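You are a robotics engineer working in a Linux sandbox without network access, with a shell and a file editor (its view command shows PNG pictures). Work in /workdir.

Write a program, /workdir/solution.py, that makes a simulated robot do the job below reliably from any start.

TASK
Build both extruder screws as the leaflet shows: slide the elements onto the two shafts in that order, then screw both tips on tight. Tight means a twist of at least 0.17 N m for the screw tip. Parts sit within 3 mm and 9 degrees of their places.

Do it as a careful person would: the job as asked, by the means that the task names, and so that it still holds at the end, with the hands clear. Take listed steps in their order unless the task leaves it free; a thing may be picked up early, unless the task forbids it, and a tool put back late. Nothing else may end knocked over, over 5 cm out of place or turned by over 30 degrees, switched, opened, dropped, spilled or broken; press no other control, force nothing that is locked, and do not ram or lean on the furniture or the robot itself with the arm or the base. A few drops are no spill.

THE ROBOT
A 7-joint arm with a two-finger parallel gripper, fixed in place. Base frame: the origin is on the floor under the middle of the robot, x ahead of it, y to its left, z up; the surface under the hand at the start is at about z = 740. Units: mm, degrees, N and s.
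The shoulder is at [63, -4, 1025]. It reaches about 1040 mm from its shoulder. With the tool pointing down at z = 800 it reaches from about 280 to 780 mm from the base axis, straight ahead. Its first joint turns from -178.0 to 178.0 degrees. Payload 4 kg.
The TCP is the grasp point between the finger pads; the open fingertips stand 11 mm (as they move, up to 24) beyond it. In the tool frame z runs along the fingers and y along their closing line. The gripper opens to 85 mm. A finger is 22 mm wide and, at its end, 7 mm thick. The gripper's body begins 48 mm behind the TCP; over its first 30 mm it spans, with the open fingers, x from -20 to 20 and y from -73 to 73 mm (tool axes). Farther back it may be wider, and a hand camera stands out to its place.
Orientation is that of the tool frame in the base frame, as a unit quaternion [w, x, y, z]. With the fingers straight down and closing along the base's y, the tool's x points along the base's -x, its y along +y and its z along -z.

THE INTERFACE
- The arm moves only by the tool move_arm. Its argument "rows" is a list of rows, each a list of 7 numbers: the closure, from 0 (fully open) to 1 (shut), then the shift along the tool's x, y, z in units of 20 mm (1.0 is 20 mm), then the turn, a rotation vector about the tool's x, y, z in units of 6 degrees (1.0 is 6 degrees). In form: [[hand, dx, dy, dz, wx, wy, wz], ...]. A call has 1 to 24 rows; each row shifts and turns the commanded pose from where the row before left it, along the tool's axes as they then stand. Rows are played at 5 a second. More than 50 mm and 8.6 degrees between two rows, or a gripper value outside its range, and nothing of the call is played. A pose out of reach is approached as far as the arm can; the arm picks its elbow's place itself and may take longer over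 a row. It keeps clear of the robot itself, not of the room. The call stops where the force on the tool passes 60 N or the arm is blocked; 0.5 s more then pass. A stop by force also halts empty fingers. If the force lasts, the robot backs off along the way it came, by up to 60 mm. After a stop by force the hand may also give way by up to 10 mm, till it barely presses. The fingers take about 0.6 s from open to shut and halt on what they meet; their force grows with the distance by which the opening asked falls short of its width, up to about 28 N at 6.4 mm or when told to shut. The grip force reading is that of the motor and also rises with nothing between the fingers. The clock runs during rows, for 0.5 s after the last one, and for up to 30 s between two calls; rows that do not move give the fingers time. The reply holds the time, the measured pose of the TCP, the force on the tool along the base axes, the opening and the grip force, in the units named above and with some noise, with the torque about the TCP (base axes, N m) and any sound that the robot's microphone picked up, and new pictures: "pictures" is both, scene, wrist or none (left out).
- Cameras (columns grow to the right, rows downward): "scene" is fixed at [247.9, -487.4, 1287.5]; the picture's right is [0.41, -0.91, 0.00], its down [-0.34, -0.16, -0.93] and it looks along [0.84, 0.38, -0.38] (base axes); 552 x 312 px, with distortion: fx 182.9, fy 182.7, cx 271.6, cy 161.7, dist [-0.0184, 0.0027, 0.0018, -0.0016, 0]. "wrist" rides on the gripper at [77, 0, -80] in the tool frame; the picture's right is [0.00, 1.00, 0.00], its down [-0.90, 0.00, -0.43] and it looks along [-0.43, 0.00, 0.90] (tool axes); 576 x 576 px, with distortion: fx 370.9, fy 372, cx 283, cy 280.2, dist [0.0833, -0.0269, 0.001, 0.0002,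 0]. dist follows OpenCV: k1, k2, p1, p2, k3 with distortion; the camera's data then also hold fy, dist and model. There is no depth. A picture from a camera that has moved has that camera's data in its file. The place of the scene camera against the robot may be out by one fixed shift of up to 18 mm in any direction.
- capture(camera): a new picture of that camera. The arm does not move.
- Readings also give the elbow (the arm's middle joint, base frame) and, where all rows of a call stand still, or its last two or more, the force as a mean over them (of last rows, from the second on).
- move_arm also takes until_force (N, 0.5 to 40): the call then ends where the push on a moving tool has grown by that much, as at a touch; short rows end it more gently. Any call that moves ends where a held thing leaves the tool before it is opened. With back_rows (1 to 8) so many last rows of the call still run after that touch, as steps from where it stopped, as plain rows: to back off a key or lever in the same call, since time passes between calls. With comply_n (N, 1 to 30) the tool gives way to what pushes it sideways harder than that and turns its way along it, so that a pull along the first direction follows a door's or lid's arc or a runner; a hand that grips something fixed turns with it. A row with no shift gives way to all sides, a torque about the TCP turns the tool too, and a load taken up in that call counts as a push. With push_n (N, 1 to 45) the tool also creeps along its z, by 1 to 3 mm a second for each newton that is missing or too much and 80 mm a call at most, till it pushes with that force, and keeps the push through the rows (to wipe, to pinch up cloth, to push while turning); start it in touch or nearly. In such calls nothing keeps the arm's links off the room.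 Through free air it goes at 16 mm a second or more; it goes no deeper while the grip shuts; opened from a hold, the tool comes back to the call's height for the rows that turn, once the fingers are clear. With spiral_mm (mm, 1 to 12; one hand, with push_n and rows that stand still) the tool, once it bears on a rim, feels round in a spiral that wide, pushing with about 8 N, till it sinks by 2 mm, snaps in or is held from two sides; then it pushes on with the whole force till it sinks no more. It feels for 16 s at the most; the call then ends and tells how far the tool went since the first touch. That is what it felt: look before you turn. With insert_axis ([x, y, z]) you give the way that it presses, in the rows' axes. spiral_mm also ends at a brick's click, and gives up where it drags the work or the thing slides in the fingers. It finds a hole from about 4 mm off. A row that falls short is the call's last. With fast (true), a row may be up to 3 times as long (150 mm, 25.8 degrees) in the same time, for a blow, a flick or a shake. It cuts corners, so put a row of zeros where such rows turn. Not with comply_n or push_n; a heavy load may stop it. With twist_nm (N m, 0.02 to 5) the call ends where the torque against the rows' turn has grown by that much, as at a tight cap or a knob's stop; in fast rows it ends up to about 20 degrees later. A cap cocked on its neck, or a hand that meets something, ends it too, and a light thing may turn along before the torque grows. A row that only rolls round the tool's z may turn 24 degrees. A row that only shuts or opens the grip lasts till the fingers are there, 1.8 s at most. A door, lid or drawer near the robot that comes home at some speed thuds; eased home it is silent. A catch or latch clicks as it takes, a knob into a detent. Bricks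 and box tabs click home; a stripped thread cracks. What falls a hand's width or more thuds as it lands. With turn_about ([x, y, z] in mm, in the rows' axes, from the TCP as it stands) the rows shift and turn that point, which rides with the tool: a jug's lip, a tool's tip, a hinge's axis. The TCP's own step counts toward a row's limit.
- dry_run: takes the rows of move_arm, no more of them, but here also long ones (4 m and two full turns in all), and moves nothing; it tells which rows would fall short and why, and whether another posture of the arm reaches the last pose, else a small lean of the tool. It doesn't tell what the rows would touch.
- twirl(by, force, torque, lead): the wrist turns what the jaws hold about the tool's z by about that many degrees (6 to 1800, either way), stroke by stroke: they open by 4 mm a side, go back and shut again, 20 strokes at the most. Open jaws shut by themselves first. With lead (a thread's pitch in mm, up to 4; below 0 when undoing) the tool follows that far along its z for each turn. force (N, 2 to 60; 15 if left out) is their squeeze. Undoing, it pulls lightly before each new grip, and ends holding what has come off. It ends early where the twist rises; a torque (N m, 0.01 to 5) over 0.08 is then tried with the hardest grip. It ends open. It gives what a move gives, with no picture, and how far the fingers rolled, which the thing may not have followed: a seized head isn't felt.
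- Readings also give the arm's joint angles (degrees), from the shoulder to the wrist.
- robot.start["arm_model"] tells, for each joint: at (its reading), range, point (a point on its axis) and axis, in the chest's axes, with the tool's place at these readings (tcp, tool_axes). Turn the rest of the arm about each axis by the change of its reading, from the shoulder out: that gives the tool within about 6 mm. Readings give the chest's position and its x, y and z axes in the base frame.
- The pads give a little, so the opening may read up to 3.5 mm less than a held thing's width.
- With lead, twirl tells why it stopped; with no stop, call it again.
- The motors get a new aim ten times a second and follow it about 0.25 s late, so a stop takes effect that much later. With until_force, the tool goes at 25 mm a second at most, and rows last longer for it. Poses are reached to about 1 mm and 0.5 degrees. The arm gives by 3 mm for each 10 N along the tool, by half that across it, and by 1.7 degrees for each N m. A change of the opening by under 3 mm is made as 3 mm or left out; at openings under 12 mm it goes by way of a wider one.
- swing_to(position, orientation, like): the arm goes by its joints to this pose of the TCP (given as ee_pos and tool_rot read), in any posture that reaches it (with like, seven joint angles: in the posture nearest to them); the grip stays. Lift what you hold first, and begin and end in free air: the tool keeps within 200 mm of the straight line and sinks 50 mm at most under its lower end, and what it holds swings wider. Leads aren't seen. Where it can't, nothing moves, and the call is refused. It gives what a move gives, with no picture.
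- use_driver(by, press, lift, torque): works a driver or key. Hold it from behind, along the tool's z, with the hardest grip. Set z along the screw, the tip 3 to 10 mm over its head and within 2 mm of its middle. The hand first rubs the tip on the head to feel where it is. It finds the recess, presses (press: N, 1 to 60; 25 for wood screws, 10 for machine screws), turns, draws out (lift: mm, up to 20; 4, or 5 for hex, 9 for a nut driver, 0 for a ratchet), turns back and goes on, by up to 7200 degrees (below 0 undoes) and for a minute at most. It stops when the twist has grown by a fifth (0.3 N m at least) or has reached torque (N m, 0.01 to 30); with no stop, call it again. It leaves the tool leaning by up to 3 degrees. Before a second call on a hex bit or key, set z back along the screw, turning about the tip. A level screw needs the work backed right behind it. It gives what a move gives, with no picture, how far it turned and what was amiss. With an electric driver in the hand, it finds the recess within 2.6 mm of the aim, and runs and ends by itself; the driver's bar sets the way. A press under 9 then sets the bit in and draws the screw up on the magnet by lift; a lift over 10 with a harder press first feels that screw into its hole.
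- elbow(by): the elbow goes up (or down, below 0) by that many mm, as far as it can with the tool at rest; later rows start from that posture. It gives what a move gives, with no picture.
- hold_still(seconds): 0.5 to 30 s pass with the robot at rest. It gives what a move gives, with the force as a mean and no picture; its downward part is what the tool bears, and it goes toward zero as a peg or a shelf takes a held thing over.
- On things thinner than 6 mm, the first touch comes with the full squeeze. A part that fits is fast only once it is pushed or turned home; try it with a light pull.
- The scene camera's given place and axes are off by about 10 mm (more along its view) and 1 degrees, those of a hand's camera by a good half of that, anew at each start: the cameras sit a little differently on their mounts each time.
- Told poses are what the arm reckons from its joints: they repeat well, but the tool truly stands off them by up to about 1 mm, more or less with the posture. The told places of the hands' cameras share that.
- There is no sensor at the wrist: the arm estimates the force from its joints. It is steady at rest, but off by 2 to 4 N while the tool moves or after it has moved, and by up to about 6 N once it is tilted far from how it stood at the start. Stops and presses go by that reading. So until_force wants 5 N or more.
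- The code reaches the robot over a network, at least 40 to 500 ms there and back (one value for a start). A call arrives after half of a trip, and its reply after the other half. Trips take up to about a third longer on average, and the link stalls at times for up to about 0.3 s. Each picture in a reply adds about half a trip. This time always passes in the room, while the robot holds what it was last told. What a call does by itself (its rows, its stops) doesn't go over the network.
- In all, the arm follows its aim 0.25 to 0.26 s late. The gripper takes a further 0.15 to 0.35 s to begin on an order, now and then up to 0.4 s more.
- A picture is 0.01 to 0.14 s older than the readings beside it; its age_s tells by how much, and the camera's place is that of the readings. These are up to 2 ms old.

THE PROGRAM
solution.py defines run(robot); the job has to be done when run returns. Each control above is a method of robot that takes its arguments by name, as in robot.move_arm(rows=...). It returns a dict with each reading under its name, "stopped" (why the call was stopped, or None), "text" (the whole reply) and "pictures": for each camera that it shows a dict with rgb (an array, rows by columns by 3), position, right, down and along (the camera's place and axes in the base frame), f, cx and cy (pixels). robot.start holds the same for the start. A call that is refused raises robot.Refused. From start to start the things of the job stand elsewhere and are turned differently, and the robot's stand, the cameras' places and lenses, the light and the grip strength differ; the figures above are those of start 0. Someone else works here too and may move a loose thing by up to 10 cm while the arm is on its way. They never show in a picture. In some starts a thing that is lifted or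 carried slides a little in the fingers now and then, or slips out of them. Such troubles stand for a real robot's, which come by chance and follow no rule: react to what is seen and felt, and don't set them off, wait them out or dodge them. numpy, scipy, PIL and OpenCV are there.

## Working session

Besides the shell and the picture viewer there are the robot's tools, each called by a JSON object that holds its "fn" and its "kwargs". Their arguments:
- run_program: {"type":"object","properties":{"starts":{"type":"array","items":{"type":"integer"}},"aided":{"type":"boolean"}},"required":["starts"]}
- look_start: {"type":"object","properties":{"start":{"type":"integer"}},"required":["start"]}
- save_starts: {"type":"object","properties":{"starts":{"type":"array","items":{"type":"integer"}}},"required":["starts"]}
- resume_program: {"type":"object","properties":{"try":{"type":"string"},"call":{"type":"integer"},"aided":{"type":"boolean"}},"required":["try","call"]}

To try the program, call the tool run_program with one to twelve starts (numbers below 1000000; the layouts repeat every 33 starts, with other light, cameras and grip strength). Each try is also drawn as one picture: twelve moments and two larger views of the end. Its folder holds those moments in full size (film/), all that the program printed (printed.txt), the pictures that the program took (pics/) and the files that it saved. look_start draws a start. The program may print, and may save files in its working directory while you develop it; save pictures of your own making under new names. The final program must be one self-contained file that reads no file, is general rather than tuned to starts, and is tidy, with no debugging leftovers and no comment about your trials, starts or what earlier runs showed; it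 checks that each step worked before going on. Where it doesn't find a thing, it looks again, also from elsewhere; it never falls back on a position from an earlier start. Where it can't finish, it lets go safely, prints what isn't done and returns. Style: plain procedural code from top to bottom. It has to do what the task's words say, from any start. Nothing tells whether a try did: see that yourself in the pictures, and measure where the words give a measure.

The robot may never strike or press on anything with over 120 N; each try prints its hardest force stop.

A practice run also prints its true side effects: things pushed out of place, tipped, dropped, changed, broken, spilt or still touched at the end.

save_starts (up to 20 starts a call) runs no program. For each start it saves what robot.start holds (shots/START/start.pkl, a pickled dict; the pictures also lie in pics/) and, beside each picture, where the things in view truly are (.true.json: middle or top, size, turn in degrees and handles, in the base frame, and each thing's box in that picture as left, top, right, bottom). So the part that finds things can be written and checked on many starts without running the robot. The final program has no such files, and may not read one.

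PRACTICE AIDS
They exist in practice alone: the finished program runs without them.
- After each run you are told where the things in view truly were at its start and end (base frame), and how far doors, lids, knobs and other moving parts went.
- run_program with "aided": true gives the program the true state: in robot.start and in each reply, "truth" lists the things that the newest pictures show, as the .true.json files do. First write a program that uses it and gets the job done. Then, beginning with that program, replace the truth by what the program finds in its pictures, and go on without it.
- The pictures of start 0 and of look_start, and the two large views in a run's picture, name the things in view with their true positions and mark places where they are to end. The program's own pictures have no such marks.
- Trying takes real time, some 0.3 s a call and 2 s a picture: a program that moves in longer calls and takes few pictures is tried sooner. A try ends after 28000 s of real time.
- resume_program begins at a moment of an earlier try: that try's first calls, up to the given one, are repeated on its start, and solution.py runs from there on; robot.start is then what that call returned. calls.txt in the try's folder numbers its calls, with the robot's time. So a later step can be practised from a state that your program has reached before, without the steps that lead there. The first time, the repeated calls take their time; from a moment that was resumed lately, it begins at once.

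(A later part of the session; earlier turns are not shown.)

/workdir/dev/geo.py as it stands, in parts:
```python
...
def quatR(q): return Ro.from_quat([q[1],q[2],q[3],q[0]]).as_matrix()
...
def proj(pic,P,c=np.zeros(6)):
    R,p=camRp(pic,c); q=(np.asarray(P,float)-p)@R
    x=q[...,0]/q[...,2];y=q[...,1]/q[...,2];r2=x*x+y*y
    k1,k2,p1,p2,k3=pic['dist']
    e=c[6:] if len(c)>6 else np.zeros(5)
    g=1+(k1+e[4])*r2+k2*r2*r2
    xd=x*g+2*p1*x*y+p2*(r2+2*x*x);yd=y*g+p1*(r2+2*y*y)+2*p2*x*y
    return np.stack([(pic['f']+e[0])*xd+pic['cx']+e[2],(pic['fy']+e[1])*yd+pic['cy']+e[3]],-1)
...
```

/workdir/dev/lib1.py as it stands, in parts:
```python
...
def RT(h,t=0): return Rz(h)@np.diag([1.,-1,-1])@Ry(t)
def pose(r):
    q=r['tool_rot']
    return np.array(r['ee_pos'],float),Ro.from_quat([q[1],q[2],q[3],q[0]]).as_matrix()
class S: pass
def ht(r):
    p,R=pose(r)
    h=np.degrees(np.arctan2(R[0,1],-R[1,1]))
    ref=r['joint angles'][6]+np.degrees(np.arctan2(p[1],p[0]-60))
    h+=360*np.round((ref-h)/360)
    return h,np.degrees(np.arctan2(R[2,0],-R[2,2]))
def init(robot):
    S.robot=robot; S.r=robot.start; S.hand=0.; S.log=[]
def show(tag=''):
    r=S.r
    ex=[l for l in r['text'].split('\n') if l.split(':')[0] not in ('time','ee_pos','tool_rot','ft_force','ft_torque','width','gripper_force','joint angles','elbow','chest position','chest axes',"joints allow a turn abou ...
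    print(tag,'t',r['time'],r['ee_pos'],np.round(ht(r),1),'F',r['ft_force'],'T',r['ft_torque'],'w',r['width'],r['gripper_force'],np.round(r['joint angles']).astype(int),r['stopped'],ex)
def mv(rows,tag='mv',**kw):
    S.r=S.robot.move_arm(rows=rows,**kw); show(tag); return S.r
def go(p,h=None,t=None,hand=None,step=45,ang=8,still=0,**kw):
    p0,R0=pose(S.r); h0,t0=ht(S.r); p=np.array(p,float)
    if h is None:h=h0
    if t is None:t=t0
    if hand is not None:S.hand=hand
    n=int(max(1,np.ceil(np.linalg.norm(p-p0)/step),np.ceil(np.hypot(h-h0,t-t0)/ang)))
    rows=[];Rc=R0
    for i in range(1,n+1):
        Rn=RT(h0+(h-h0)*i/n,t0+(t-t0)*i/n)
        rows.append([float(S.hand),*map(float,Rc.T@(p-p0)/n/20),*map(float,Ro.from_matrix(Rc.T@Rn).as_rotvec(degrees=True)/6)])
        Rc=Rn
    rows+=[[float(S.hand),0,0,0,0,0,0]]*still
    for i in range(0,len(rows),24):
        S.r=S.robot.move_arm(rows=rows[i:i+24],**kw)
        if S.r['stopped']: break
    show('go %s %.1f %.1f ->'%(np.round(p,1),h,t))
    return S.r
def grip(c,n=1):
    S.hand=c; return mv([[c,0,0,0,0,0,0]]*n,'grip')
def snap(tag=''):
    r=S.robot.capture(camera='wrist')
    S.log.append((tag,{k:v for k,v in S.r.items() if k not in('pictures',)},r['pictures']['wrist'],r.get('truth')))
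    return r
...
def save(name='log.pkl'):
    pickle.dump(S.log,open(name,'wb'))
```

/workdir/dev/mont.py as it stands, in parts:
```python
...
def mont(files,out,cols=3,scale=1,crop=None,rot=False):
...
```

View /workdir/v.png

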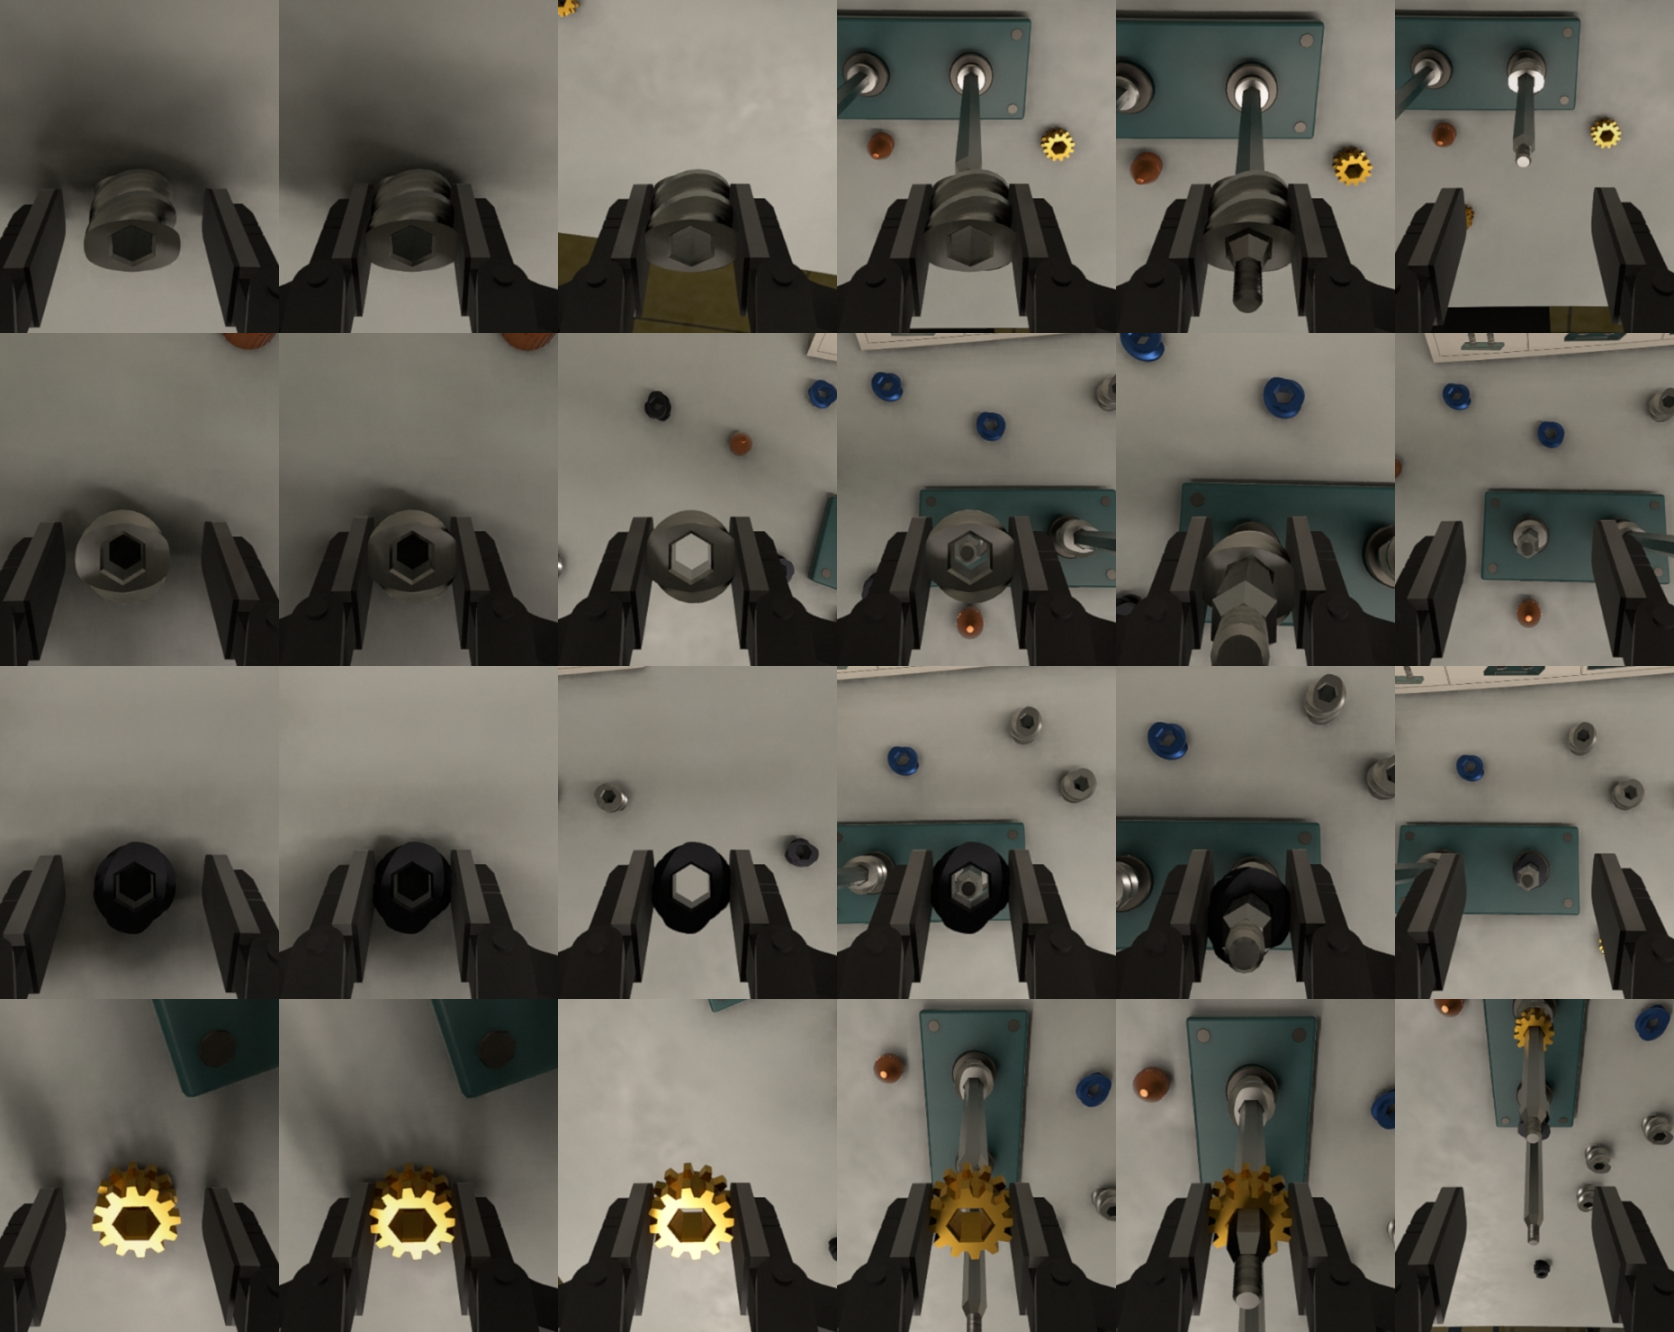

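```bash
cd /workdir; python3 - <<'E'
import re
s=open('dev/lib1.py').read()
a=s.index('def go(');b=s.index('def grip')
s=s[:a]+'''def go(p,h=None,t=None,hand=None,step=45,ang=8,still=0,**kw):
    p0,h0,t0=S.cmd; R0=RT(h0,t0); p=np.array(p,float)
    if h is None:h=h0
    if t is None:t=t0
    if hand is not None:S.hand=hand
    n=int(max(1,np.ceil(np.linalg.norm(p-p0)/step),np.ceil(np.hypot(h-h0,t-t0)/ang)))
    rows=[];Rc=S.Rc
    for i in range(1,n+1):
        Rn=RT(h0+(h-h0)*i/n,t0+(t-t0)*i/n)
        rows.append([float(S.hand),*map(float,Rc.T@(p-p0)/n/20),*map(float,Ro.from_matrix(Rc.T@Rn).as_rotvec(degrees=True)/6)])
        Rc=Rn
    rows+=[[float(S.hand),0,0,0,0,0,0]]*still
    S.cmd=(p,h,t);S.Rc=Rc
    for i in range(0,len(rows),24):
        S.r=S.robot.move_arm(rows=rows[i:i+24],**kw)
        if S.r['stopped'] or 'out of reach' in S.r['text']: sync(); break
    show('go %s %.1f %.1f err %s->'%(np.round(p,1),h,t,np.round(S.r['ee_pos']-p,1)))
    return S.r
def sync():
    S.cmd=(pose(S.r)[0],*ht(S.r)); S.Rc=pose(S.r)[1]
'''+s[b:]
s=s.replace("S.hand=0.; S.log=[]","S.hand=0.; S.log=[]; sync()")
open('dev/lib1.py','w').write(s)
E
cat dev/lib1.py > solution.py; cat >> solution.py <<'E'
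def tr(r):
    for t in r.get('truth',[]):
        if np.hypot(t['centre'][0]-S.r['ee_pos'][0],t['centre'][1]-S.r['ee_pos'][1])<40: print('   ',t)
def run(robot):
    init(robot)
    sc=robot.start['pictures']['scene']
    c=sc['position']+sc['along']*330; print(c)
    az=np.degrees(np.arctan2(sc['along'][1],sc['along'][0]))
    for h,hand in ((az-90,0),(az,0),(az,0.45),(az,0.66)):
        go(c-[0,0,90],h,0,hand,still=5)
        r=robot.capture(camera='scene'); S.log.append(('scene',S.r,r['pictures']['scene'],None))
    go([600,-50,1050],0,0,0.4)
    for k in range(3): mv([[.4,0,0,0,0,0,0]]*2)
    go([660,151,1000],90,0); go([660,151,810],still=2);snap('tip')
    for k in range(2): mv([[.4,0,0,0,0,0,0]]*2)
    go([660,151,767],still=2); tr(snap('open')); grip(1); tr(snap('held'))
    go([660,151,1000]); go([590.5,-5,1000],0,0); go([590.5,-5,970],still=3); tr(snap('above'))
    go([590.5,-5,940],step=3,until_force=6); tr(snap('touch'))
    S.r=robot.hold_still(seconds=1); show('still')
    for k in range(3):
        S.r=robot.twirl(by=360,force=15,torque=0.25,lead=1.5); show('twirl'); tr(snap('tw'))
    save()
E
```

```text
(no output)
```

{"fn": "run_program", "kwargs": {"starts": [2], "aided": true}}

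```text
start 2: the program ran to its end; ended at 136 s after 34 calls; force stops 0; side effects: none; picture: runs/007_start2/film.png
truly, at the start (base frame, mm): conveying element middle [552.0, 171.0, 753.0], turned 109.0 degrees; kneading block middle [544.0, 78.0, 750.0], turned 169.0 degrees; reverse element middle [743.0, 81.0, 747.0], turned 58.0 degrees; conveying element middle [474.0, 303.0, 753.0], turned -167.0 degrees; mixing element middle [401.0, -13.0, 748.0], turned 118.0 degrees; kneading block middle [671.0, 252.0, 750.0], turned -114.0 degrees; conveying element middle [732.0, -150.0, 753.0], turned 159.0 degrees; conveying element middle [670.0, -198.0, 753.0], turned -25.0 degrees; kneading block middle [603.0, -474.0, 750.0], turned -58.0 degrees; reverse element middle [700.0, -25.0, 747.0], turned -125.0 degrees; conveying element middle [483.0, -310.0, 753.0], turned 102.0 degrees; mixing element middle [516.0, -180.0, 748.0], turned 10.0 degrees; kneading block middle [588.0, -362.0, 750.0], turned -151.0 degrees; conveying element middle [664.0, -274.0, 753.0], turned 62.0 degrees; screw tip middle [660.0, 151.0, 754.0], turned 133.0 degrees; screw tip middle [514.0, -4.0, 754.0], turned -158.0 degrees
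truly, at the end (base frame, mm): conveying element middle [552.0, 171.0, 753.0], turned 109.0 degrees; kneading block middle [544.0, 78.0, 750.0], turned 169.0 degrees; reverse element middle [743.0, 81.0, 747.0], turned 58.0 degrees; conveying element middle [474.0, 303.0, 753.0], turned -167.0 degrees; mixing element middle [401.0, -13.0, 748.0], turned 118.0 degrees; kneading block middle [671.0, 252.0, 750.0], turned -114.0 degrees; conveying element middle [732.0, -150.0, 753.0], turned 159.0 degrees; conveying element middle [670.0, -198.0, 753.0], turned -25.0 degrees; kneading block middle [603.0, -474.0, 750.0], turned -58.0 degrees; reverse element middle [700.0, -25.0, 747.0], turned -125.0 degrees; conveying element middle [483.0, -310.0, 753.0], turned 102.0 degrees; mixing element middle [516.0, -180.0, 748.0], turned 10.0 degrees; kneading block middle [588.0, -362.0, 750.0], turned -151.0 degrees; conveying element middle [664.0, -274.0, 753.0], turned 62.0 degrees; screw tip middle [590.0, -5.0, 939.0], turned 45.0 degrees; screw tip middle [514.0, -4.0, 754.0], turned -158.0 degrees
] [89.8 -0.1] F [-0.7, 1.5, -1.7] T [-0.24, -0.2, 0.08] w 23.5 25.4 [  6  48 -23  44  17  90  68] None []
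go [ 590.5   -5.  1000. ] 0.0 0.0 err [ 0.   0.2 -0.5]-> t 42.6 [590.5, -4.8, 999.5] [-0.2 -0.1] F [0.2, 2.3, -0.8] T [-0.25, 0.05, 0.04] w 23.5 25.8 [-3 32 -4 71  2 77 -1] None []
go [590.5  -5.  970. ] 0.0 0.0 err [-1.   0.6 -0.7]-> t 44.2 [589.5, -4.4, 969.3] [-0.  -0.1] F [0.7, 0.4, -1.3] T [-0.05, 0.08, -0.05] w 23.5 25.5 [-3 34 -4 75  2 72 -1] None ['mean force: [0.63, 0.25, -1.59]']
    {'name': 'screw tip', 'centre': [589.0, -5.0, 956.0], 'size': [24.0, 24.0, 28.0], 'yaw': 43.0, 'tilt': 0, 'foot_top_z': [942.0, 970.0]}
go [590.5  -5.  940. ] 0.0 0.0 err [-0.2  0.5 15.9]-> t 46.7 [590.3, -4.5, 955.9] [-0.1 -0.1] F [0.8, -0.4, 1.7] T [0.06, -0.02, 0.12] w 23.5 25.8 [-3 34 -4 76  2 70 -1] stopped in row 6: the force on the tool changed by as much as was asked; the commanded pose now lies on the row's line, as far along as the tool got ["stopped in row 6: the force on the tool changed by as much as was asked; the commanded pose now lies on the row's line, as far along as the tool got"]
    {'name': 'screw tip', 'centre': [590.0, -5.0, 943.0], 'size': [24.0, 24.0, 28.0], 'yaw': 44.0, 'tilt': 0, 'foot_top_z': [929.0, 957.0]}
still t 49.0 [590.3, -4.5, 955.9] [-0.1 -0.1] F [0.8, -0.4, 1.6] T [0.09, -0.04, 0.13] w 23.5 25.7 [-3 34 -4 76  2 70 -1] None ['mean force: [0.82, -0.35, 1.66]']
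twirl t 71.7 [590.1, -4.4, 953.9] [-1.8e+02 -1.0e-01] F [-0.9, -0.7, 0.3] T [0.18, -0.36, -0.13] w 35.6 0.0 [  24   38   44   78  -26   74 -159] None ['mean force: [-0.85, -1.17, 0.56]', 'fingers rolled: 360.0', 'strokes: 3']
    {'name': 'screw tip', 'centre': [590.0, -5.0, 941.0], 'size': [24.0, 24.0, 28.0], 'yaw': 45.0, 'tilt': 0, 'foot_top_z': [927.0, 955.0]}
twirl t 103.9 [590.9, -5.1, 951.8] [-180.1   -0.5] F [-2.0, 1.4, 0.2] T [-0.18, -0.33, -0.04] w 35.6 0.0 [  24   38   44   78  -26   73 -159] None ['mean force: [-1.92, 1.19, 0.01]', 'fingers rolled: 360.0', 'strokes: 3']
    {'name': 'screw tip', 'centre': [590.0, -5.0, 940.0], 'size': [24.0, 24.0, 28.0], 'yaw': 45.0, 'tilt': 0, 'foot_top_z': [926.0, 954.0]}
twirl t 135.7 [590.8, -5.0, 949.6] [-180.    -0.3] F [0.4, 0.2, 0.4] T [0.01, -0.04, 0.03] w 35.6 0.0 [  24   39   44   78  -26   73 -159] None ['mean force: [0.34, 0.15, 0.33]', 'fingers rolled: 360.0', 'strokes: 3']
    {'name': 'screw tip', 'centre': [590.0, -5.0, 939.0], 'size': [24.0, 24.0, 28.0], 'yaw': 45.0, 'tilt': 0, 'foot_top_z': [925.0, 953.0]}
```

```bash
cd /workdir; sed -e "s/'size': \[[^]]*\], //" -e "s/'name': //" -e 's/ T \[[^]]*\]//' -e "s/'mean force[^']*'//" runs/007_start2/printed.txt | cut -c1-170 | sed -n 1,19p; python3 - <<'E'
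import sys; sys.path.insert(0,'dev')
from geo import *; from mont import mont
L=pickle.load(open('runs/007_start2/log.pkl','rb'))
out=[]
for k,l in enumerate(L[:4]):
    pic=l[2]; p=np.array(l[1]['ee_pos']); R=quatR(l[1]['tool_rot'])
    a=np.arange(-130,130,.5); z=np.arange(-300,40,.5)
    Z,A=np.meshgrid(z,a,indexing='ij')
    X=p+Z[...,None]*R[:,2]+A[...,None]*(R[:,0] if k==0 else R[:,1])
    uv=proj(pic,X).astype(np.float32)
    o=cv2.remap(pic['rgb'],uv[...,0],uv[...,1],cv2.INTER_CUBIC)[...,::-1]
    o=(255*(o/255.)**.6).astype(np.uint8).copy()
    for v in range(-120,130,20): cv2.line(o,(int((v+130)*2),0),(int((v+130)*2),680),(0,255,255) if v==0 else (0,120,0),1)
    for v in range(-300,40,20):
        cv2.line(o,(0,int((v+300)*2)),(520,int((v+300)*2)),(0,255,255) if v==0 else (0,120,0),1); cv2.putText(o,str(v),(0,int((v+300)*2)),0,.4,(255,255,255))
    out.append(o)
    print(pic['position']-p)
mont(out[:3],'v.png',3,1)
I=[l[2]['rgb'][...,::-1].copy() for l in L[4:]]
mont(I[:6],'v2.png',6,0.9,crop=(130,130,440,500))
E
```

```text
[ 362.267 -451.413 1281.142]
go [ 362.3 -451.4 1191.1] -81.1 0.0 err [-0.6  0.6 -1.1]-> t 5.1 [361.7, -450.8, 1190.0] [-81.2   0.3] F [-0.2, 0.5, -0.9] w 85.1 0.1 [-56  39   0  24   0 117 -25] None [
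go [ 362.3 -451.4 1191.1] 8.9 0.0 err [-1.1  0.5 -0.9]-> t 9.8 [361.2, -450.9, 1190.2] [8.9 0.1] F [-0.5, 1.7, 0.0] w 85.1 0.0 [-57  38  -2  24   2 117  65] None []
go [ 362.3 -451.4 1191.1] 8.9 0.0 err [-1.1  0.5 -0.9]-> t 12.8 [361.2, -450.9, 1190.2] [8.9 0.1] F [-0.4, 1.8, 0.1] w 47.3 0.1 [-57  38  -2  24   2 117  65] None []
go [ 362.3 -451.4 1191.1] 8.9 0.0 err [-1.1  0.5 -0.9]-> t 15.7 [361.2, -450.9, 1190.2] [8.9 0.1] F [-0.5, 1.5, 0.0] w 29.1 0.1 [-57  38  -2  24   2 117  65] None []
go [ 600.  -50. 1050.] 0.0 0.0 err [-1.3 -1.   0.4]-> t 20.3 [598.7, -51.0, 1050.4] [ 0.  -0.2] F [-0.8, 2.2, -0.8] w 51.2 0.1 [-8 33 -6 60  3 87  3] None []
mv t 22.2 [599.1, -50.4, 1050.3] [ 0.  -0.2] F [-1.1, 2.0, -0.4] w 51.2 0.0 [-8 33 -6 60  3 87  3] None []
mv t 23.4 [599.1, -50.5, 1050.4] [ 0.  -0.2] F [-1.2, 2.0, -0.4] w 51.2 0.0 [-8 33 -6 60  3 87  3] None []
mv t 24.6 [599.1, -50.5, 1050.4] [ 0.  -0.2] F [-1.1, 2.0, -0.3] w 51.2 0.0 [-8 33 -6 60  3 87  3] None []
go [ 660.  151. 1000.] 90.0 0.0 err [-0.2  0.2 -0.2]-> t 27.8 [659.8, 151.2, 999.8] [89.8 -0.1] F [-0.3, 0.6, 0.9] w 51.2 0.1 [  6  48 -23  44  17  90  68] None []
go [660. 151. 810.] 90.0 0.0 err [-0.7  0.7 -0.1]-> t 30.0 [659.3, 151.7, 809.9] [90.3  0. ] F [-1.7, 1.0, -0.9] w 51.2 0.1 [  5  57 -21  63  20  64  64] None []
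mv t 31.7 [659.4, 151.8, 810.1] [90.3  0. ] F [-1.6, 1.2, -0.9] w 51.2 0.0 [  5  57 -21  63  20  64  64] None []
mv t 32.9 [659.4, 151.8, 810.1] [90.3  0. ] F [-1.6, 1.2, -1.1] w 51.2 0.1 [  5  57 -21  63  20  64  64] None []
go [660. 151. 767.] 90.0 0.0 err [-0.9  0.6  0. ]-> t 34.3 [659.1, 151.6, 767.0] [90.3  0. ] F [-0.5, 2.6, -1.2] w 51.2 0.0 [  5  60 -20  65  21  59  64] None []
    {'screw tip', 'centre': [660.0, 151.0, 754.0], 'yaw': 133.0, 'tilt': 0, 'foot_top_z': [740.0, 768.0]}
grip t 36.9 [659.2, 151.6, 767.4] [90.   0.1] F [-1.4, 0.4, -0.9] w 23.5 25.9 [  5  60 -20  65  21  59  63] None []
    {'screw tip', 'centre': [658.0, 151.0, 754.0], 'yaw': 133.0, 'tilt': 0, 'foot_top_z': [740.0, 768.0]}
go [ 660.  151. 1000.] 90.0 0.0 err [-1.2  0.   0. ]-> t 39.4 [658.8, 151.0, 1000.0] [89.8 -0.1] F [-0.7, 1.5, -1.7] w 23.5 25.4 [  6  48 -23  44  17  90  68] None []
go [ 590.5   -5.  1000. ] 0.0 0.0 err [ 0.   0.2 -0.5]-> t 42.6 [590.5, -4.8, 999.5] [-0.2 -0.1] F [0.2, 2.3, -0.8] w 23.5 25.8 [-3 32 -4 71  2 77 -1] None []
[-283.2  -44.8  253.7]
[-282.7  -44.7  253.5]
[-282.7  -44.7  253.5]
[-282.7  -44.7  253.5]
```

View /workdir/v.png

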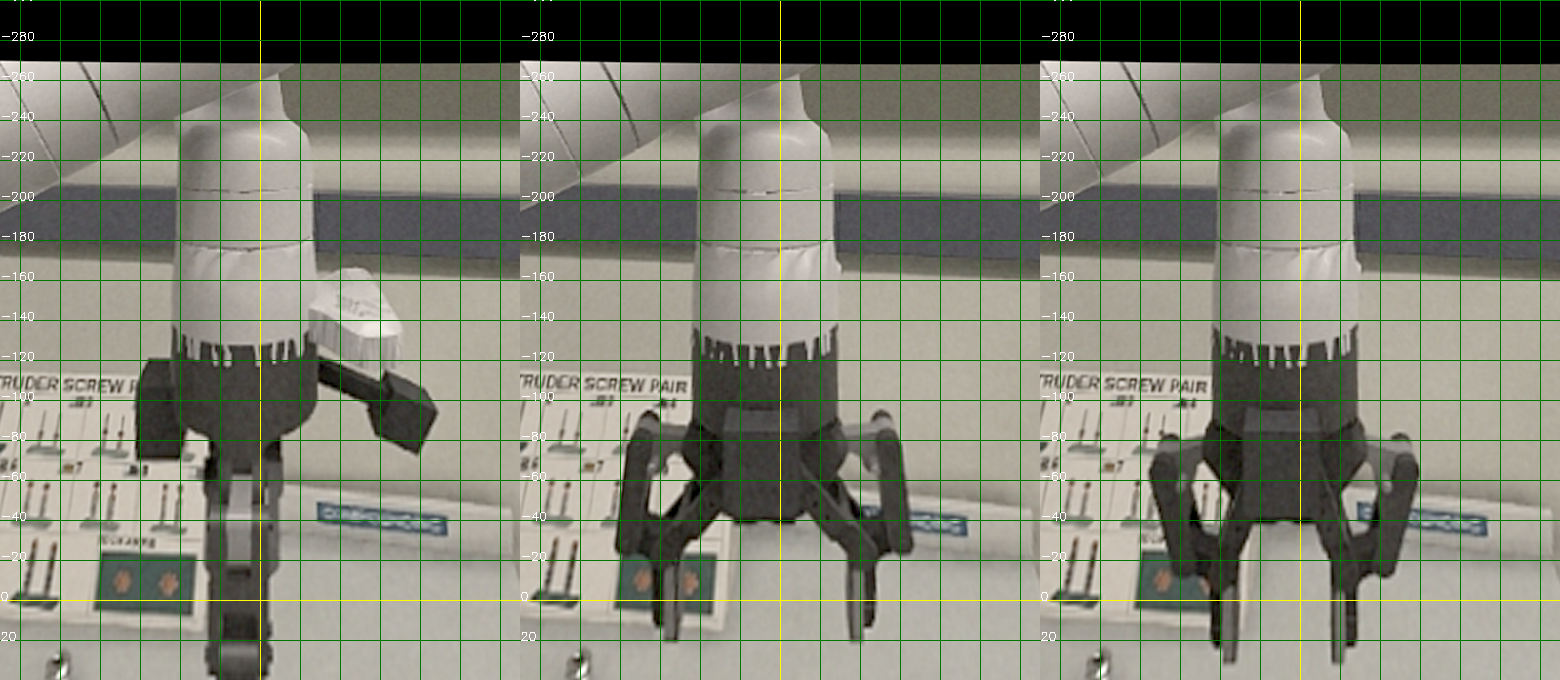

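View /workdir/v2.png

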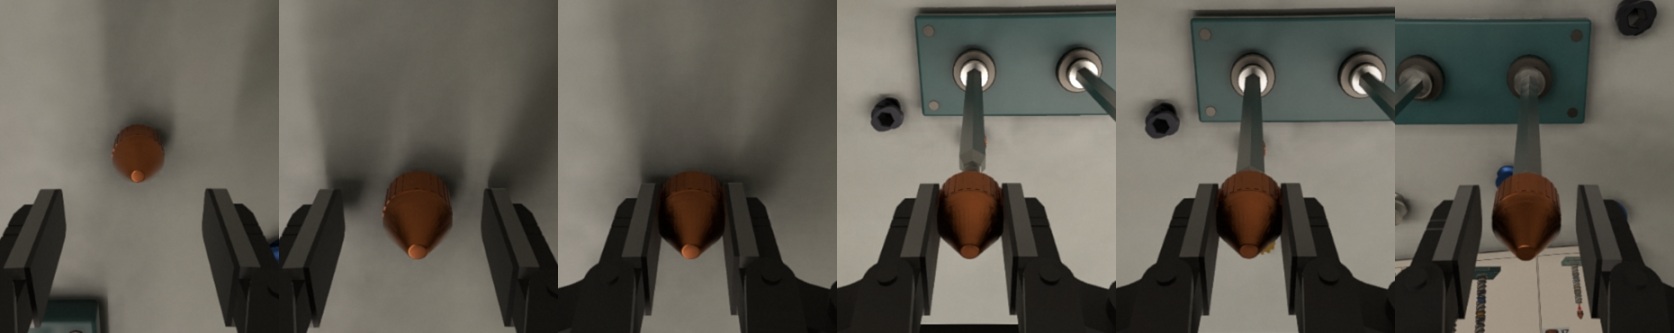

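```bash
cd /workdir; tail -4 runs/007_start2/calls.txt; cat dev/lib1.py > solution.py; cat >> solution.py <<'E'
def tr(r):
    for t in r.get('truth',[]):
        if np.hypot(t['centre'][0]-S.r['ee_pos'][0],t['centre'][1]-S.r['ee_pos'][1])<40: print('   ',t)
def run(robot):
    init(robot)
    for k in range(2):
        S.r=robot.twirl(by=720,force=15,torque=0.25,lead=1.25); show('twirl'); print({k:v for k,v in S.r.items() if k not in ('truth','pictures')}); tr(snap('tw'))
    sync(); S.hand=0.6
    grip(1,2)
    for k in range(2):
        mv([[1,0,0,0,0,0,0.25]]*12+[[1,0,0,0,0,0,0]]*3,twist_nm=0.2); tr(snap('tw'))
        S.r=robot.hold_still(seconds=1); show('still')
    grip(.5,2)
    S.r=robot.hold_still(seconds=1); show('still')
    save()
E
```

```text
31 103.9 s twirl
32 104.2 s capture
33 135.7 s twirl
34 136.0 s capture
```

{"fn": "resume_program", "kwargs": {"try": "007_start2", "call": 33, "aided": true}}

```text
start 2: the program ran to its end; ended at 245 s after 13 calls; force stops 0; side effects: ext tip0 is still touched; picture: runs/008_start2/film.png
truly, at the start (base frame, mm): conveying element middle [552.0, 171.0, 753.0], turned 109.0 degrees; kneading block middle [544.0, 78.0, 750.0], turned 169.0 degrees; reverse element middle [743.0, 81.0, 747.0], turned 58.0 degrees; conveying element middle [474.0, 303.0, 753.0], turned -167.0 degrees; mixing element middle [401.0, -13.0, 748.0], turned 118.0 degrees; kneading block middle [671.0, 252.0, 750.0], turned -114.0 degrees; conveying element middle [732.0, -150.0, 753.0], turned 159.0 degrees; conveying element middle [670.0, -198.0, 753.0], turned -25.0 degrees; kneading block middle [603.0, -474.0, 750.0], turned -58.0 degrees; reverse element middle [700.0, -25.0, 747.0],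 turned -125.0 degrees; conveying element middle [483.0, -310.0, 753.0], turned 102.0 degrees; mixing element middle [516.0, -180.0, 748.0], turned 10.0 degrees; kneading block middle [588.0, -362.0, 750.0], turned -151.0 degrees; conveying element middle [664.0, -274.0, 753.0], turned 62.0 degrees; screw tip middle [660.0, 151.0, 754.0], turned 133.0 degrees; screw tip middle [514.0, -4.0, 754.0], turned -158.0 degrees
truly, at the end (base frame, mm): conveying element middle [552.0, 171.0, 753.0], turned 109.0 degrees; kneading block middle [544.0, 78.0, 750.0], turned 169.0 degrees; reverse element middle [743.0, 81.0, 747.0], turned 58.0 degrees; conveying element middle [474.0, 303.0, 753.0], turned -167.0 degrees; mixing element middle [401.0, -13.0, 748.0], turned 118.0 degrees; kneading block middle [671.0, 252.0, 750.0], turned -114.0 degrees; conveying element middle [732.0, -150.0, 753.0], turned 159.0 degrees; conveying element middle [670.0, -198.0, 753.0], turned -25.0 degrees; kneading block middle [603.0, -474.0, 750.0], turned -58.0 degrees; reverse element middle [700.0, -25.0, 747.0], turned -125.0 degrees; conveying element middle [483.0, -310.0, 753.0], turned 102.0 degrees; mixing element middle [516.0, -180.0, 748.0], turned 10.0 degrees; kneading block middle [588.0, -362.0, 750.0], turned -151.0 degrees; conveying element middle [664.0, -274.0, 753.0], turned 62.0 degrees; screw tip middle [590.0, -5.0, 938.0], turned 45.0 degrees; screw tip middle [514.0, -4.0, 754.0], turned -158.0 degrees
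1.3\njoint angles: [22.0, 40.0, 38.6, 75.3, -24.5, 72.5, 47.4]\nelbow: [315.9, 96.1, 1345.0]\nchest position: [-0.0, 0.1, 1024.7]\nchest axes: [[1.0, 0.0, 0.0], [0.0, 1.0, 0.0], [0.0, 0.0, 1.0]]\nfingers rolled: 11.0\nstrokes: 1\nstopped: the grip shut on nothing', 'time': 227.6, 'ee_pos': [607.3, 11.3, 940.9], 'tool_rot': [0.005, 0.965, 0.262, 0.003], 'ft_force': [-0.9, -0.2, 0.5], 'mean force': [-0.76, -0.16, 0.56], 'ft_torque': [0.02, -0.23, 0.07], 'width': 0.0, 'gripper_force': 21.3, 'joint angles': [22.0, 40.0, 38.6, 75.3, -24.5, 72.5, 47.4], 'elbow': [315.9, 96.1, 1345.0], 'chest position': [-0.0, 0.1, 1024.7], 'chest axes': [[1.0, 0.0, 0.0], [0.0, 1.0, 0.0], [0.0, 0.0, 1.0]], 'fingers rolled': 11.0, 'strokes': 1}
    {'name': 'screw tip', 'centre': [590.0, -5.0, 938.0], 'size': [24.0, 24.0, 28.0], 'yaw': 45.0, 'tilt': 0, 'foot_top_z': [924.0, 952.0]}
grip t 229.1 [607.2, 11.3, 940.8] [30.4  0.2] F [-0.7, -0.2, 0.4] T [0.01, -0.19, 0.05] w 0.0 20.9 [ 22  40  39  75 -24  72  47] None ['mean force: [-0.74, -0.17, 0.57]']
mv t 232.9 [607.4, 11.5, 940.5] [12.3  0.2] F [-1.0, 2.7, -0.1] T [0.08, -0.27, -0.12] w 0.0 20.8 [ 24  41  42  75 -27  74  31] None ['mean force: [-0.55, 2.27, 0.05]']
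    {'name': 'screw tip', 'centre': [590.0, -5.0, 938.0], 'size': [24.0, 24.0, 28.0], 'yaw': 45.0, 'tilt': 0, 'foot_top_z': [924.0, 952.0]}
still t 235.2 [607.4, 11.5, 940.5] [12.3  0.2] F [-0.9, 2.8, -0.2] T [0.05, -0.25, -0.11] w 0.0 20.9 [ 24  41  42  75 -27  74  31] None ['mean force: [-0.94, 2.83, -0.19]']
mv t 238.9 [608.8, 10.6, 940.5] [-1.4  0.9] F [-1.3, 1.4, 0.9] T [-0.05, -0.37, -0.07] w 0.0 20.9 [ 25  42  45  76 -29  73  19] stopped in row 10: the torque grew by the amount asked; the commanded pose is now the measured one ['stopped in row 10: the torque grew by the amount asked; the commanded pose is now the measured one']
    {'name': 'screw tip', 'centre': [590.0, -5.0, 938.0], 'size': [24.0, 24.0, 28.0], 'yaw': 45.0, 'tilt': 0, 'foot_top_z': [924.0, 952.0]}
still t 241.1 [608.9, 10.5, 940.6] [-1.4  0.9] F [-1.6, 1.1, 0.7] T [-0.07, -0.4, -0.08] w 0.0 20.5 [ 25  42  45  76 -29  73  19] None ['mean force: [-1.6, 1.23, 0.69]']
grip t 242.9 [613.0, 12.8, 941.9] [-0.8  1.5] F [9.2, 5.2, 0.0] T [-0.18, 0.08, -0.05] w 42.3 0.1 [ 25  41  45  75 -29  73  19] None ['mean force: [5.08, 5.95, -0.1]']
still t 244.7 [613.0, 12.9, 942.0] [-0.8  1.5] F [9.2, 5.0, 0.2] T [-0.19, 0.08, -0.06] w 42.3 0.0 [ 25  41  45  75 -29  73  19] None ['mean force: [9.17, 5.12, 0.13]']
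```

```bash
cd /workdir; sed -e "s/'size': \[[^]]*\], //" -e "s/'name': //" runs/008_start2/printed.txt | cut -c1-420 | sed -n 1,5p; tail -14 runs/008_start2/calls.txt; python3 - <<'E'
import sys; sys.path.insert(0,'dev')
from geo import *; from mont import mont
L=pickle.load(open('runs/008_start2/log.pkl','rb'))
I=[l[2]['rgb'][...,::-1].copy() for l in L]
mont(I[:4],'v2.png',4,0.6)
E
```

```text
twirl t 212.8 [606.8, 11.1, 943.2] [41.5  0. ] F [-0.3, 0.8, 0.0] T [-0.15, -0.17, 0.09] w 0.0 16.0 [ 21  40  37  75 -23  72  58] the grip shut on nothing ['mean force: [-0.29, 0.71, 0.13]', 'fingers rolled: 452.0', 'strokes: 7', 'stopped: the grip shut on nothing']
{'stopped': 'the grip shut on nothing', 'text': 'time: 212.8\nee_pos: [606.8, 11.1, 943.2]\ntool_rot: [0.005, 0.935, 0.354, 0.002]\nft_force: [-0.3, 0.8, 0.0]\nmean force: [-0.29, 0.71, 0.13]\nft_torque: [-0.15, -0.17, 0.09]\nwidth: 0.0\ngripper_force: 16.0\njoint angles: [21.1, 39.5, 36.8, 75.0, -23.1, 72.5, 57.6]\nelbow: [315.0, 91.2, 1347.0]\nchest position: [-0.0, 0.1, 1024.7]\nchest axes: [[1.0, 0.0, 0.0], [0.0,
    {'screw tip', 'centre': [590.0, -5.0, 938.0], 'yaw': 45.0, 'tilt': 0, 'foot_top_z': [924.0, 952.0]}
twirl t 227.6 [607.3, 11.3, 940.9] [30.4  0.2] F [-0.9, -0.2, 0.5] T [0.02, -0.23, 0.07] w 0.0 21.3 [ 22  40  39  75 -24  72  47] the grip shut on nothing ['mean force: [-0.76, -0.16, 0.56]', 'fingers rolled: 11.0', 'strokes: 1', 'stopped: the grip shut on nothing']
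{'stopped': 'the grip shut on nothing', 'text': 'time: 227.6\nee_pos: [607.3, 11.3, 940.9]\ntool_rot: [0.005, 0.965, 0.262, 0.003]\nft_force: [-0.9, -0.2, 0.5]\nmean force: [-0.76, -0.16, 0.56]\nft_torque: [0.02, -0.23, 0.07]\nwidth: 0.0\ngripper_force: 21.3\njoint angles: [22.0, 40.0, 38.6, 75.3, -24.5, 72.5, 47.4]\nelbow: [315.9, 96.1, 1345.0]\nchest position: [-0.0, 0.1, 1024.7]\nchest axes: [[1.0, 0.0, 0.0], [0.0
33 135.7 s twirl
34 212.8 s twirl
35 213.1 s capture
36 227.6 s twirl
37 227.8 s capture
38 229.1 s move_arm
39 232.9 s move_arm
40 233.2 s capture
41 235.2 s hold_still
42 238.9 s move_arm
43 239.2 s capture
44 241.1 s hold_still
45 242.9 s move_arm
46 244.7 s hold_still
```

View /workdir/v2.png

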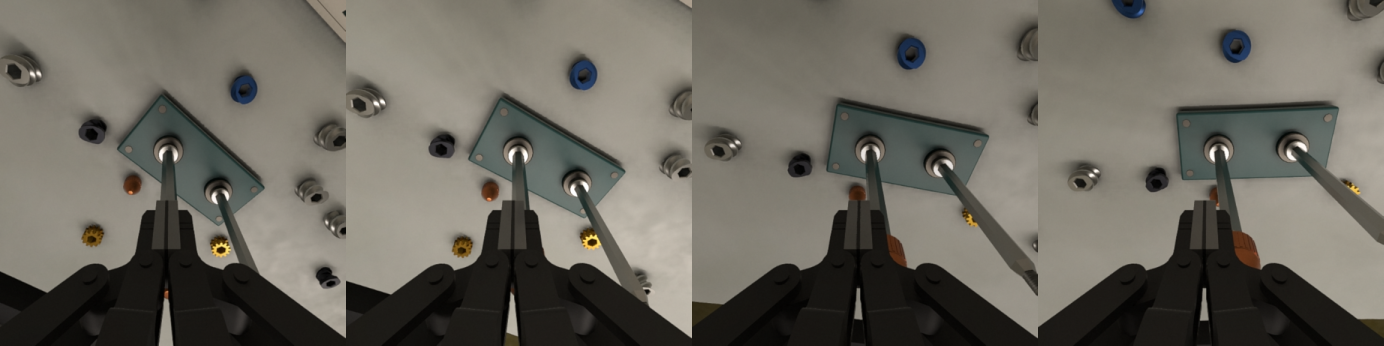

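```bash
cd /workdir; cat dev/lib1.py > solution.py; cat >> solution.py <<'E'
def tr(r):
    for t in r.get('truth',[]):
        if np.hypot(t['centre'][0]-S.r['ee_pos'][0],t['centre'][1]-S.r['ee_pos'][1])<40: print('   ',t['centre'],t['yaw'],t['tilt'])
def run(robot):
    init(robot); S.hand=.55
    snap()
    p=np.array([590.5,-5,951.])
    go(p,100,0,still=2); grip(1); go(p-[0,0,.6],-80,still=2); tr(S.r)
    grip(.55); go(p,100,0,still=2); grip(1); go(p-[0,0,1],-60,still=2); tr(S.r)
    grip(.55); go(p-[0,0,1],30,0,still=2); grip(1); 
    for h in range(27,-45,-3):
        go(p-[0,0,1],h,still=3); tr(S.r)
    snap()
    grip(.5,2)
    S.r=robot.hold_still(seconds=1); show('still'); tr(S.r)
    save()
E
```

```text
(no output)
```

{"fn": "resume_program", "kwargs": {"try": "007_start2", "call": 33, "aided": true}}

```text
start 2: the program ran to its end; ended at 217 s after 41 calls; force stops 0; side effects: none; picture: runs/009_start2/film.png
truly, at the start (base frame, mm): conveying element middle [552.0, 171.0, 753.0], turned 109.0 degrees; kneading block middle [544.0, 78.0, 750.0], turned 169.0 degrees; reverse element middle [743.0, 81.0, 747.0], turned 58.0 degrees; conveying element middle [474.0, 303.0, 753.0], turned -167.0 degrees; mixing element middle [401.0, -13.0, 748.0], turned 118.0 degrees; kneading block middle [671.0, 252.0, 750.0], turned -114.0 degrees; conveying element middle [732.0, -150.0, 753.0], turned 159.0 degrees; conveying element middle [670.0, -198.0, 753.0], turned -25.0 degrees; kneading block middle [603.0, -474.0, 750.0], turned -58.0 degrees; reverse element middle [700.0, -25.0, 747.0], turned -125.0 degrees; conveying element middle [483.0, -310.0, 753.0], turned 102.0 degrees; mixing element middle [516.0,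 -180.0, 748.0], turned 10.0 degrees; kneading block middle [588.0, -362.0, 750.0], turned -151.0 degrees; conveying element middle [664.0, -274.0, 753.0], turned 62.0 degrees; screw tip middle [660.0, 151.0, 754.0], turned 133.0 degrees; screw tip middle [514.0, -4.0, 754.0], turned -158.0 degrees
truly, at the end (base frame, mm): conveying element middle [552.0, 171.0, 753.0], turned 109.0 degrees; kneading block middle [544.0, 78.0, 750.0], turned 169.0 degrees; reverse element middle [743.0, 81.0, 747.0], turned 58.0 degrees; conveying element middle [474.0, 303.0, 753.0], turned -167.0 degrees; mixing element middle [401.0, -13.0, 748.0], turned 118.0 degrees; kneading block middle [671.0, 252.0, 750.0], turned -114.0 degrees; conveying element middle [732.0, -150.0, 753.0], turned 159.0 degrees; conveying element middle [670.0, -198.0, 753.0], turned -25.0 degrees; kneading block middle [603.0, -474.0, 750.0], turned -58.0 degrees; reverse element middle [700.0, -25.0, 747.0], turned -125.0 degrees; conveying element middle [483.0, -310.0, 753.0], turned 102.0 degrees; mixing element middle [516.0, -180.0, 748.0], turned 10.0 degrees; kneading block middle [588.0, -362.0, 750.0], turned -151.0 degrees; conveying element middle [664.0, -274.0, 753.0], turned 62.0 degrees; screw tip middle [590.0, -5.0, 938.0], turned 43.0 degrees; screw tip middle [514.0, -4.0, 754.0], turned -158.0 degrees
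  4  77  -3  69 -15] None ['mean force: [-1.33, 1.59, 0.39]']
    [590.0, -5.0, 938.0] 43.0 0
go [590.5  -5.  950. ] -21.0 0.0 err [ 0.5  0.5 -1.7]-> t 201.8 [591.0, -4.5, 948.3] [-20.7   0.1] F [-0.2, 1.5, 0.0] T [-0.34, -0.13, 0.14] w 24.1 25.9 [  2  34   5  77  -3  69 -18] None ['mean force: [-0.2, 1.4, 0.0]']
    [590.0, -5.0, 938.0] 43.0 0
go [590.5  -5.  950. ] -24.0 0.0 err [ 0.5  0.4 -1.7]-> t 203.5 [591.0, -4.6, 948.3] [-23.8   0.1] F [-0.4, 0.9, -0.9] T [-0.23, -0.08, 0.02] w 23.5 25.7 [  3  34   6  77  -4  69 -20] None ['mean force: [-0.43, 1.04, -0.81]']
    [590.0, -5.0, 938.0] 43.0 0
go [590.5  -5.  950. ] -27.0 0.0 err [ 0.5  0.4 -1.8]-> t 205.0 [591.0, -4.6, 948.2] [-27.    0.1] F [0.3, 1.3, 1.4] T [-0.28, -0.04, 0.03] w 23.5 25.6 [  3  34   7  77  -4  69 -23] None ['mean force: [0.4, 1.44, 1.25]']
    [590.0, -5.0, 938.0] 43.0 0
go [590.5  -5.  950. ] -30.0 0.0 err [ 0.5  0.4 -1.7]-> t 206.6 [591.0, -4.6, 948.3] [-29.8   0.1] F [-0.3, 0.9, -0.8] T [-0.23, -0.2, 0.1] w 23.5 25.6 [  4  34   7  77  -4  69 -26] None ['mean force: [-0.14, 0.83, -0.48]']
    [590.0, -5.0, 938.0] 43.0 0
go [590.5  -5.  950. ] -33.0 0.0 err [ 0.5  0.4 -1.8]-> t 208.2 [591.0, -4.6, 948.2] [-32.5   0.1] F [1.4, 0.6, -1.5] T [-0.13, 0.05, 0.13] w 23.5 26.1 [  4  34   8  77  -5  69 -28] None ['mean force: [1.38, 0.52, -1.37]']
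    [590.0, -5.0, 938.0] 43.0 0
go [590.5  -5.  950. ] -36.0 0.0 err [ 0.5  0.3 -1.8]-> t 209.9 [591.0, -4.7, 948.2] [-35.5   0.1] F [1.2, 1.0, -0.6] T [-0.17, 0.03, 0.0] w 23.5 25.7 [  4  34   9  77  -5  69 -31] None ['mean force: [1.32, 1.0, -0.5]']
    [590.0, -5.0, 938.0] 43.0 0
go [590.5  -5.  950. ] -39.0 0.0 err [ 0.5  0.3 -1.8]-> t 211.5 [591.0, -4.7, 948.2] [-38.8   0.1] F [-0.2, 1.9, 0.8] T [-0.23, -0.05, 0.17] w 23.5 25.4 [  5  34  10  77  -6  69 -34] None ['mean force: [-0.1, 1.81, 0.71]']
    [590.0, -5.0, 938.0] 43.0 0
go [590.5  -5.  950. ] -42.0 0.0 err [ 0.6  0.2 -1.8]-> t 213.1 [591.1, -4.8, 948.2] [-41.5   0.2] F [0.9, 2.1, 1.6] T [-0.37, -0.02, 0.09] w 24.1 25.2 [  5  34  10  78  -6  68 -36] None ['mean force: [0.89, 2.32, 1.67]']
    [590.0, -5.0, 938.0] 43.0 0
grip t 215.1 [591.0, -4.8, 948.2] [-41.9   0.2] F [0.7, 2.4, 1.6] T [-0.38, 0.02, -0.1] w 43.1 0.1 [  5  34  10  78  -6  68 -36] None ['mean force: [0.73, 2.37, 1.71]']
still t 216.8 [591.1, -4.8, 948.2] [-41.9   0.2] F [0.7, 2.6, 1.8] T [-0.4, 0.01, -0.09] w 43.1 0.1 [  5  34  10  78  -6  68 -36] None ['mean force: [0.65, 2.5, 1.68]']
    [590.0, -5.0, 938.0] 43.0 0
```

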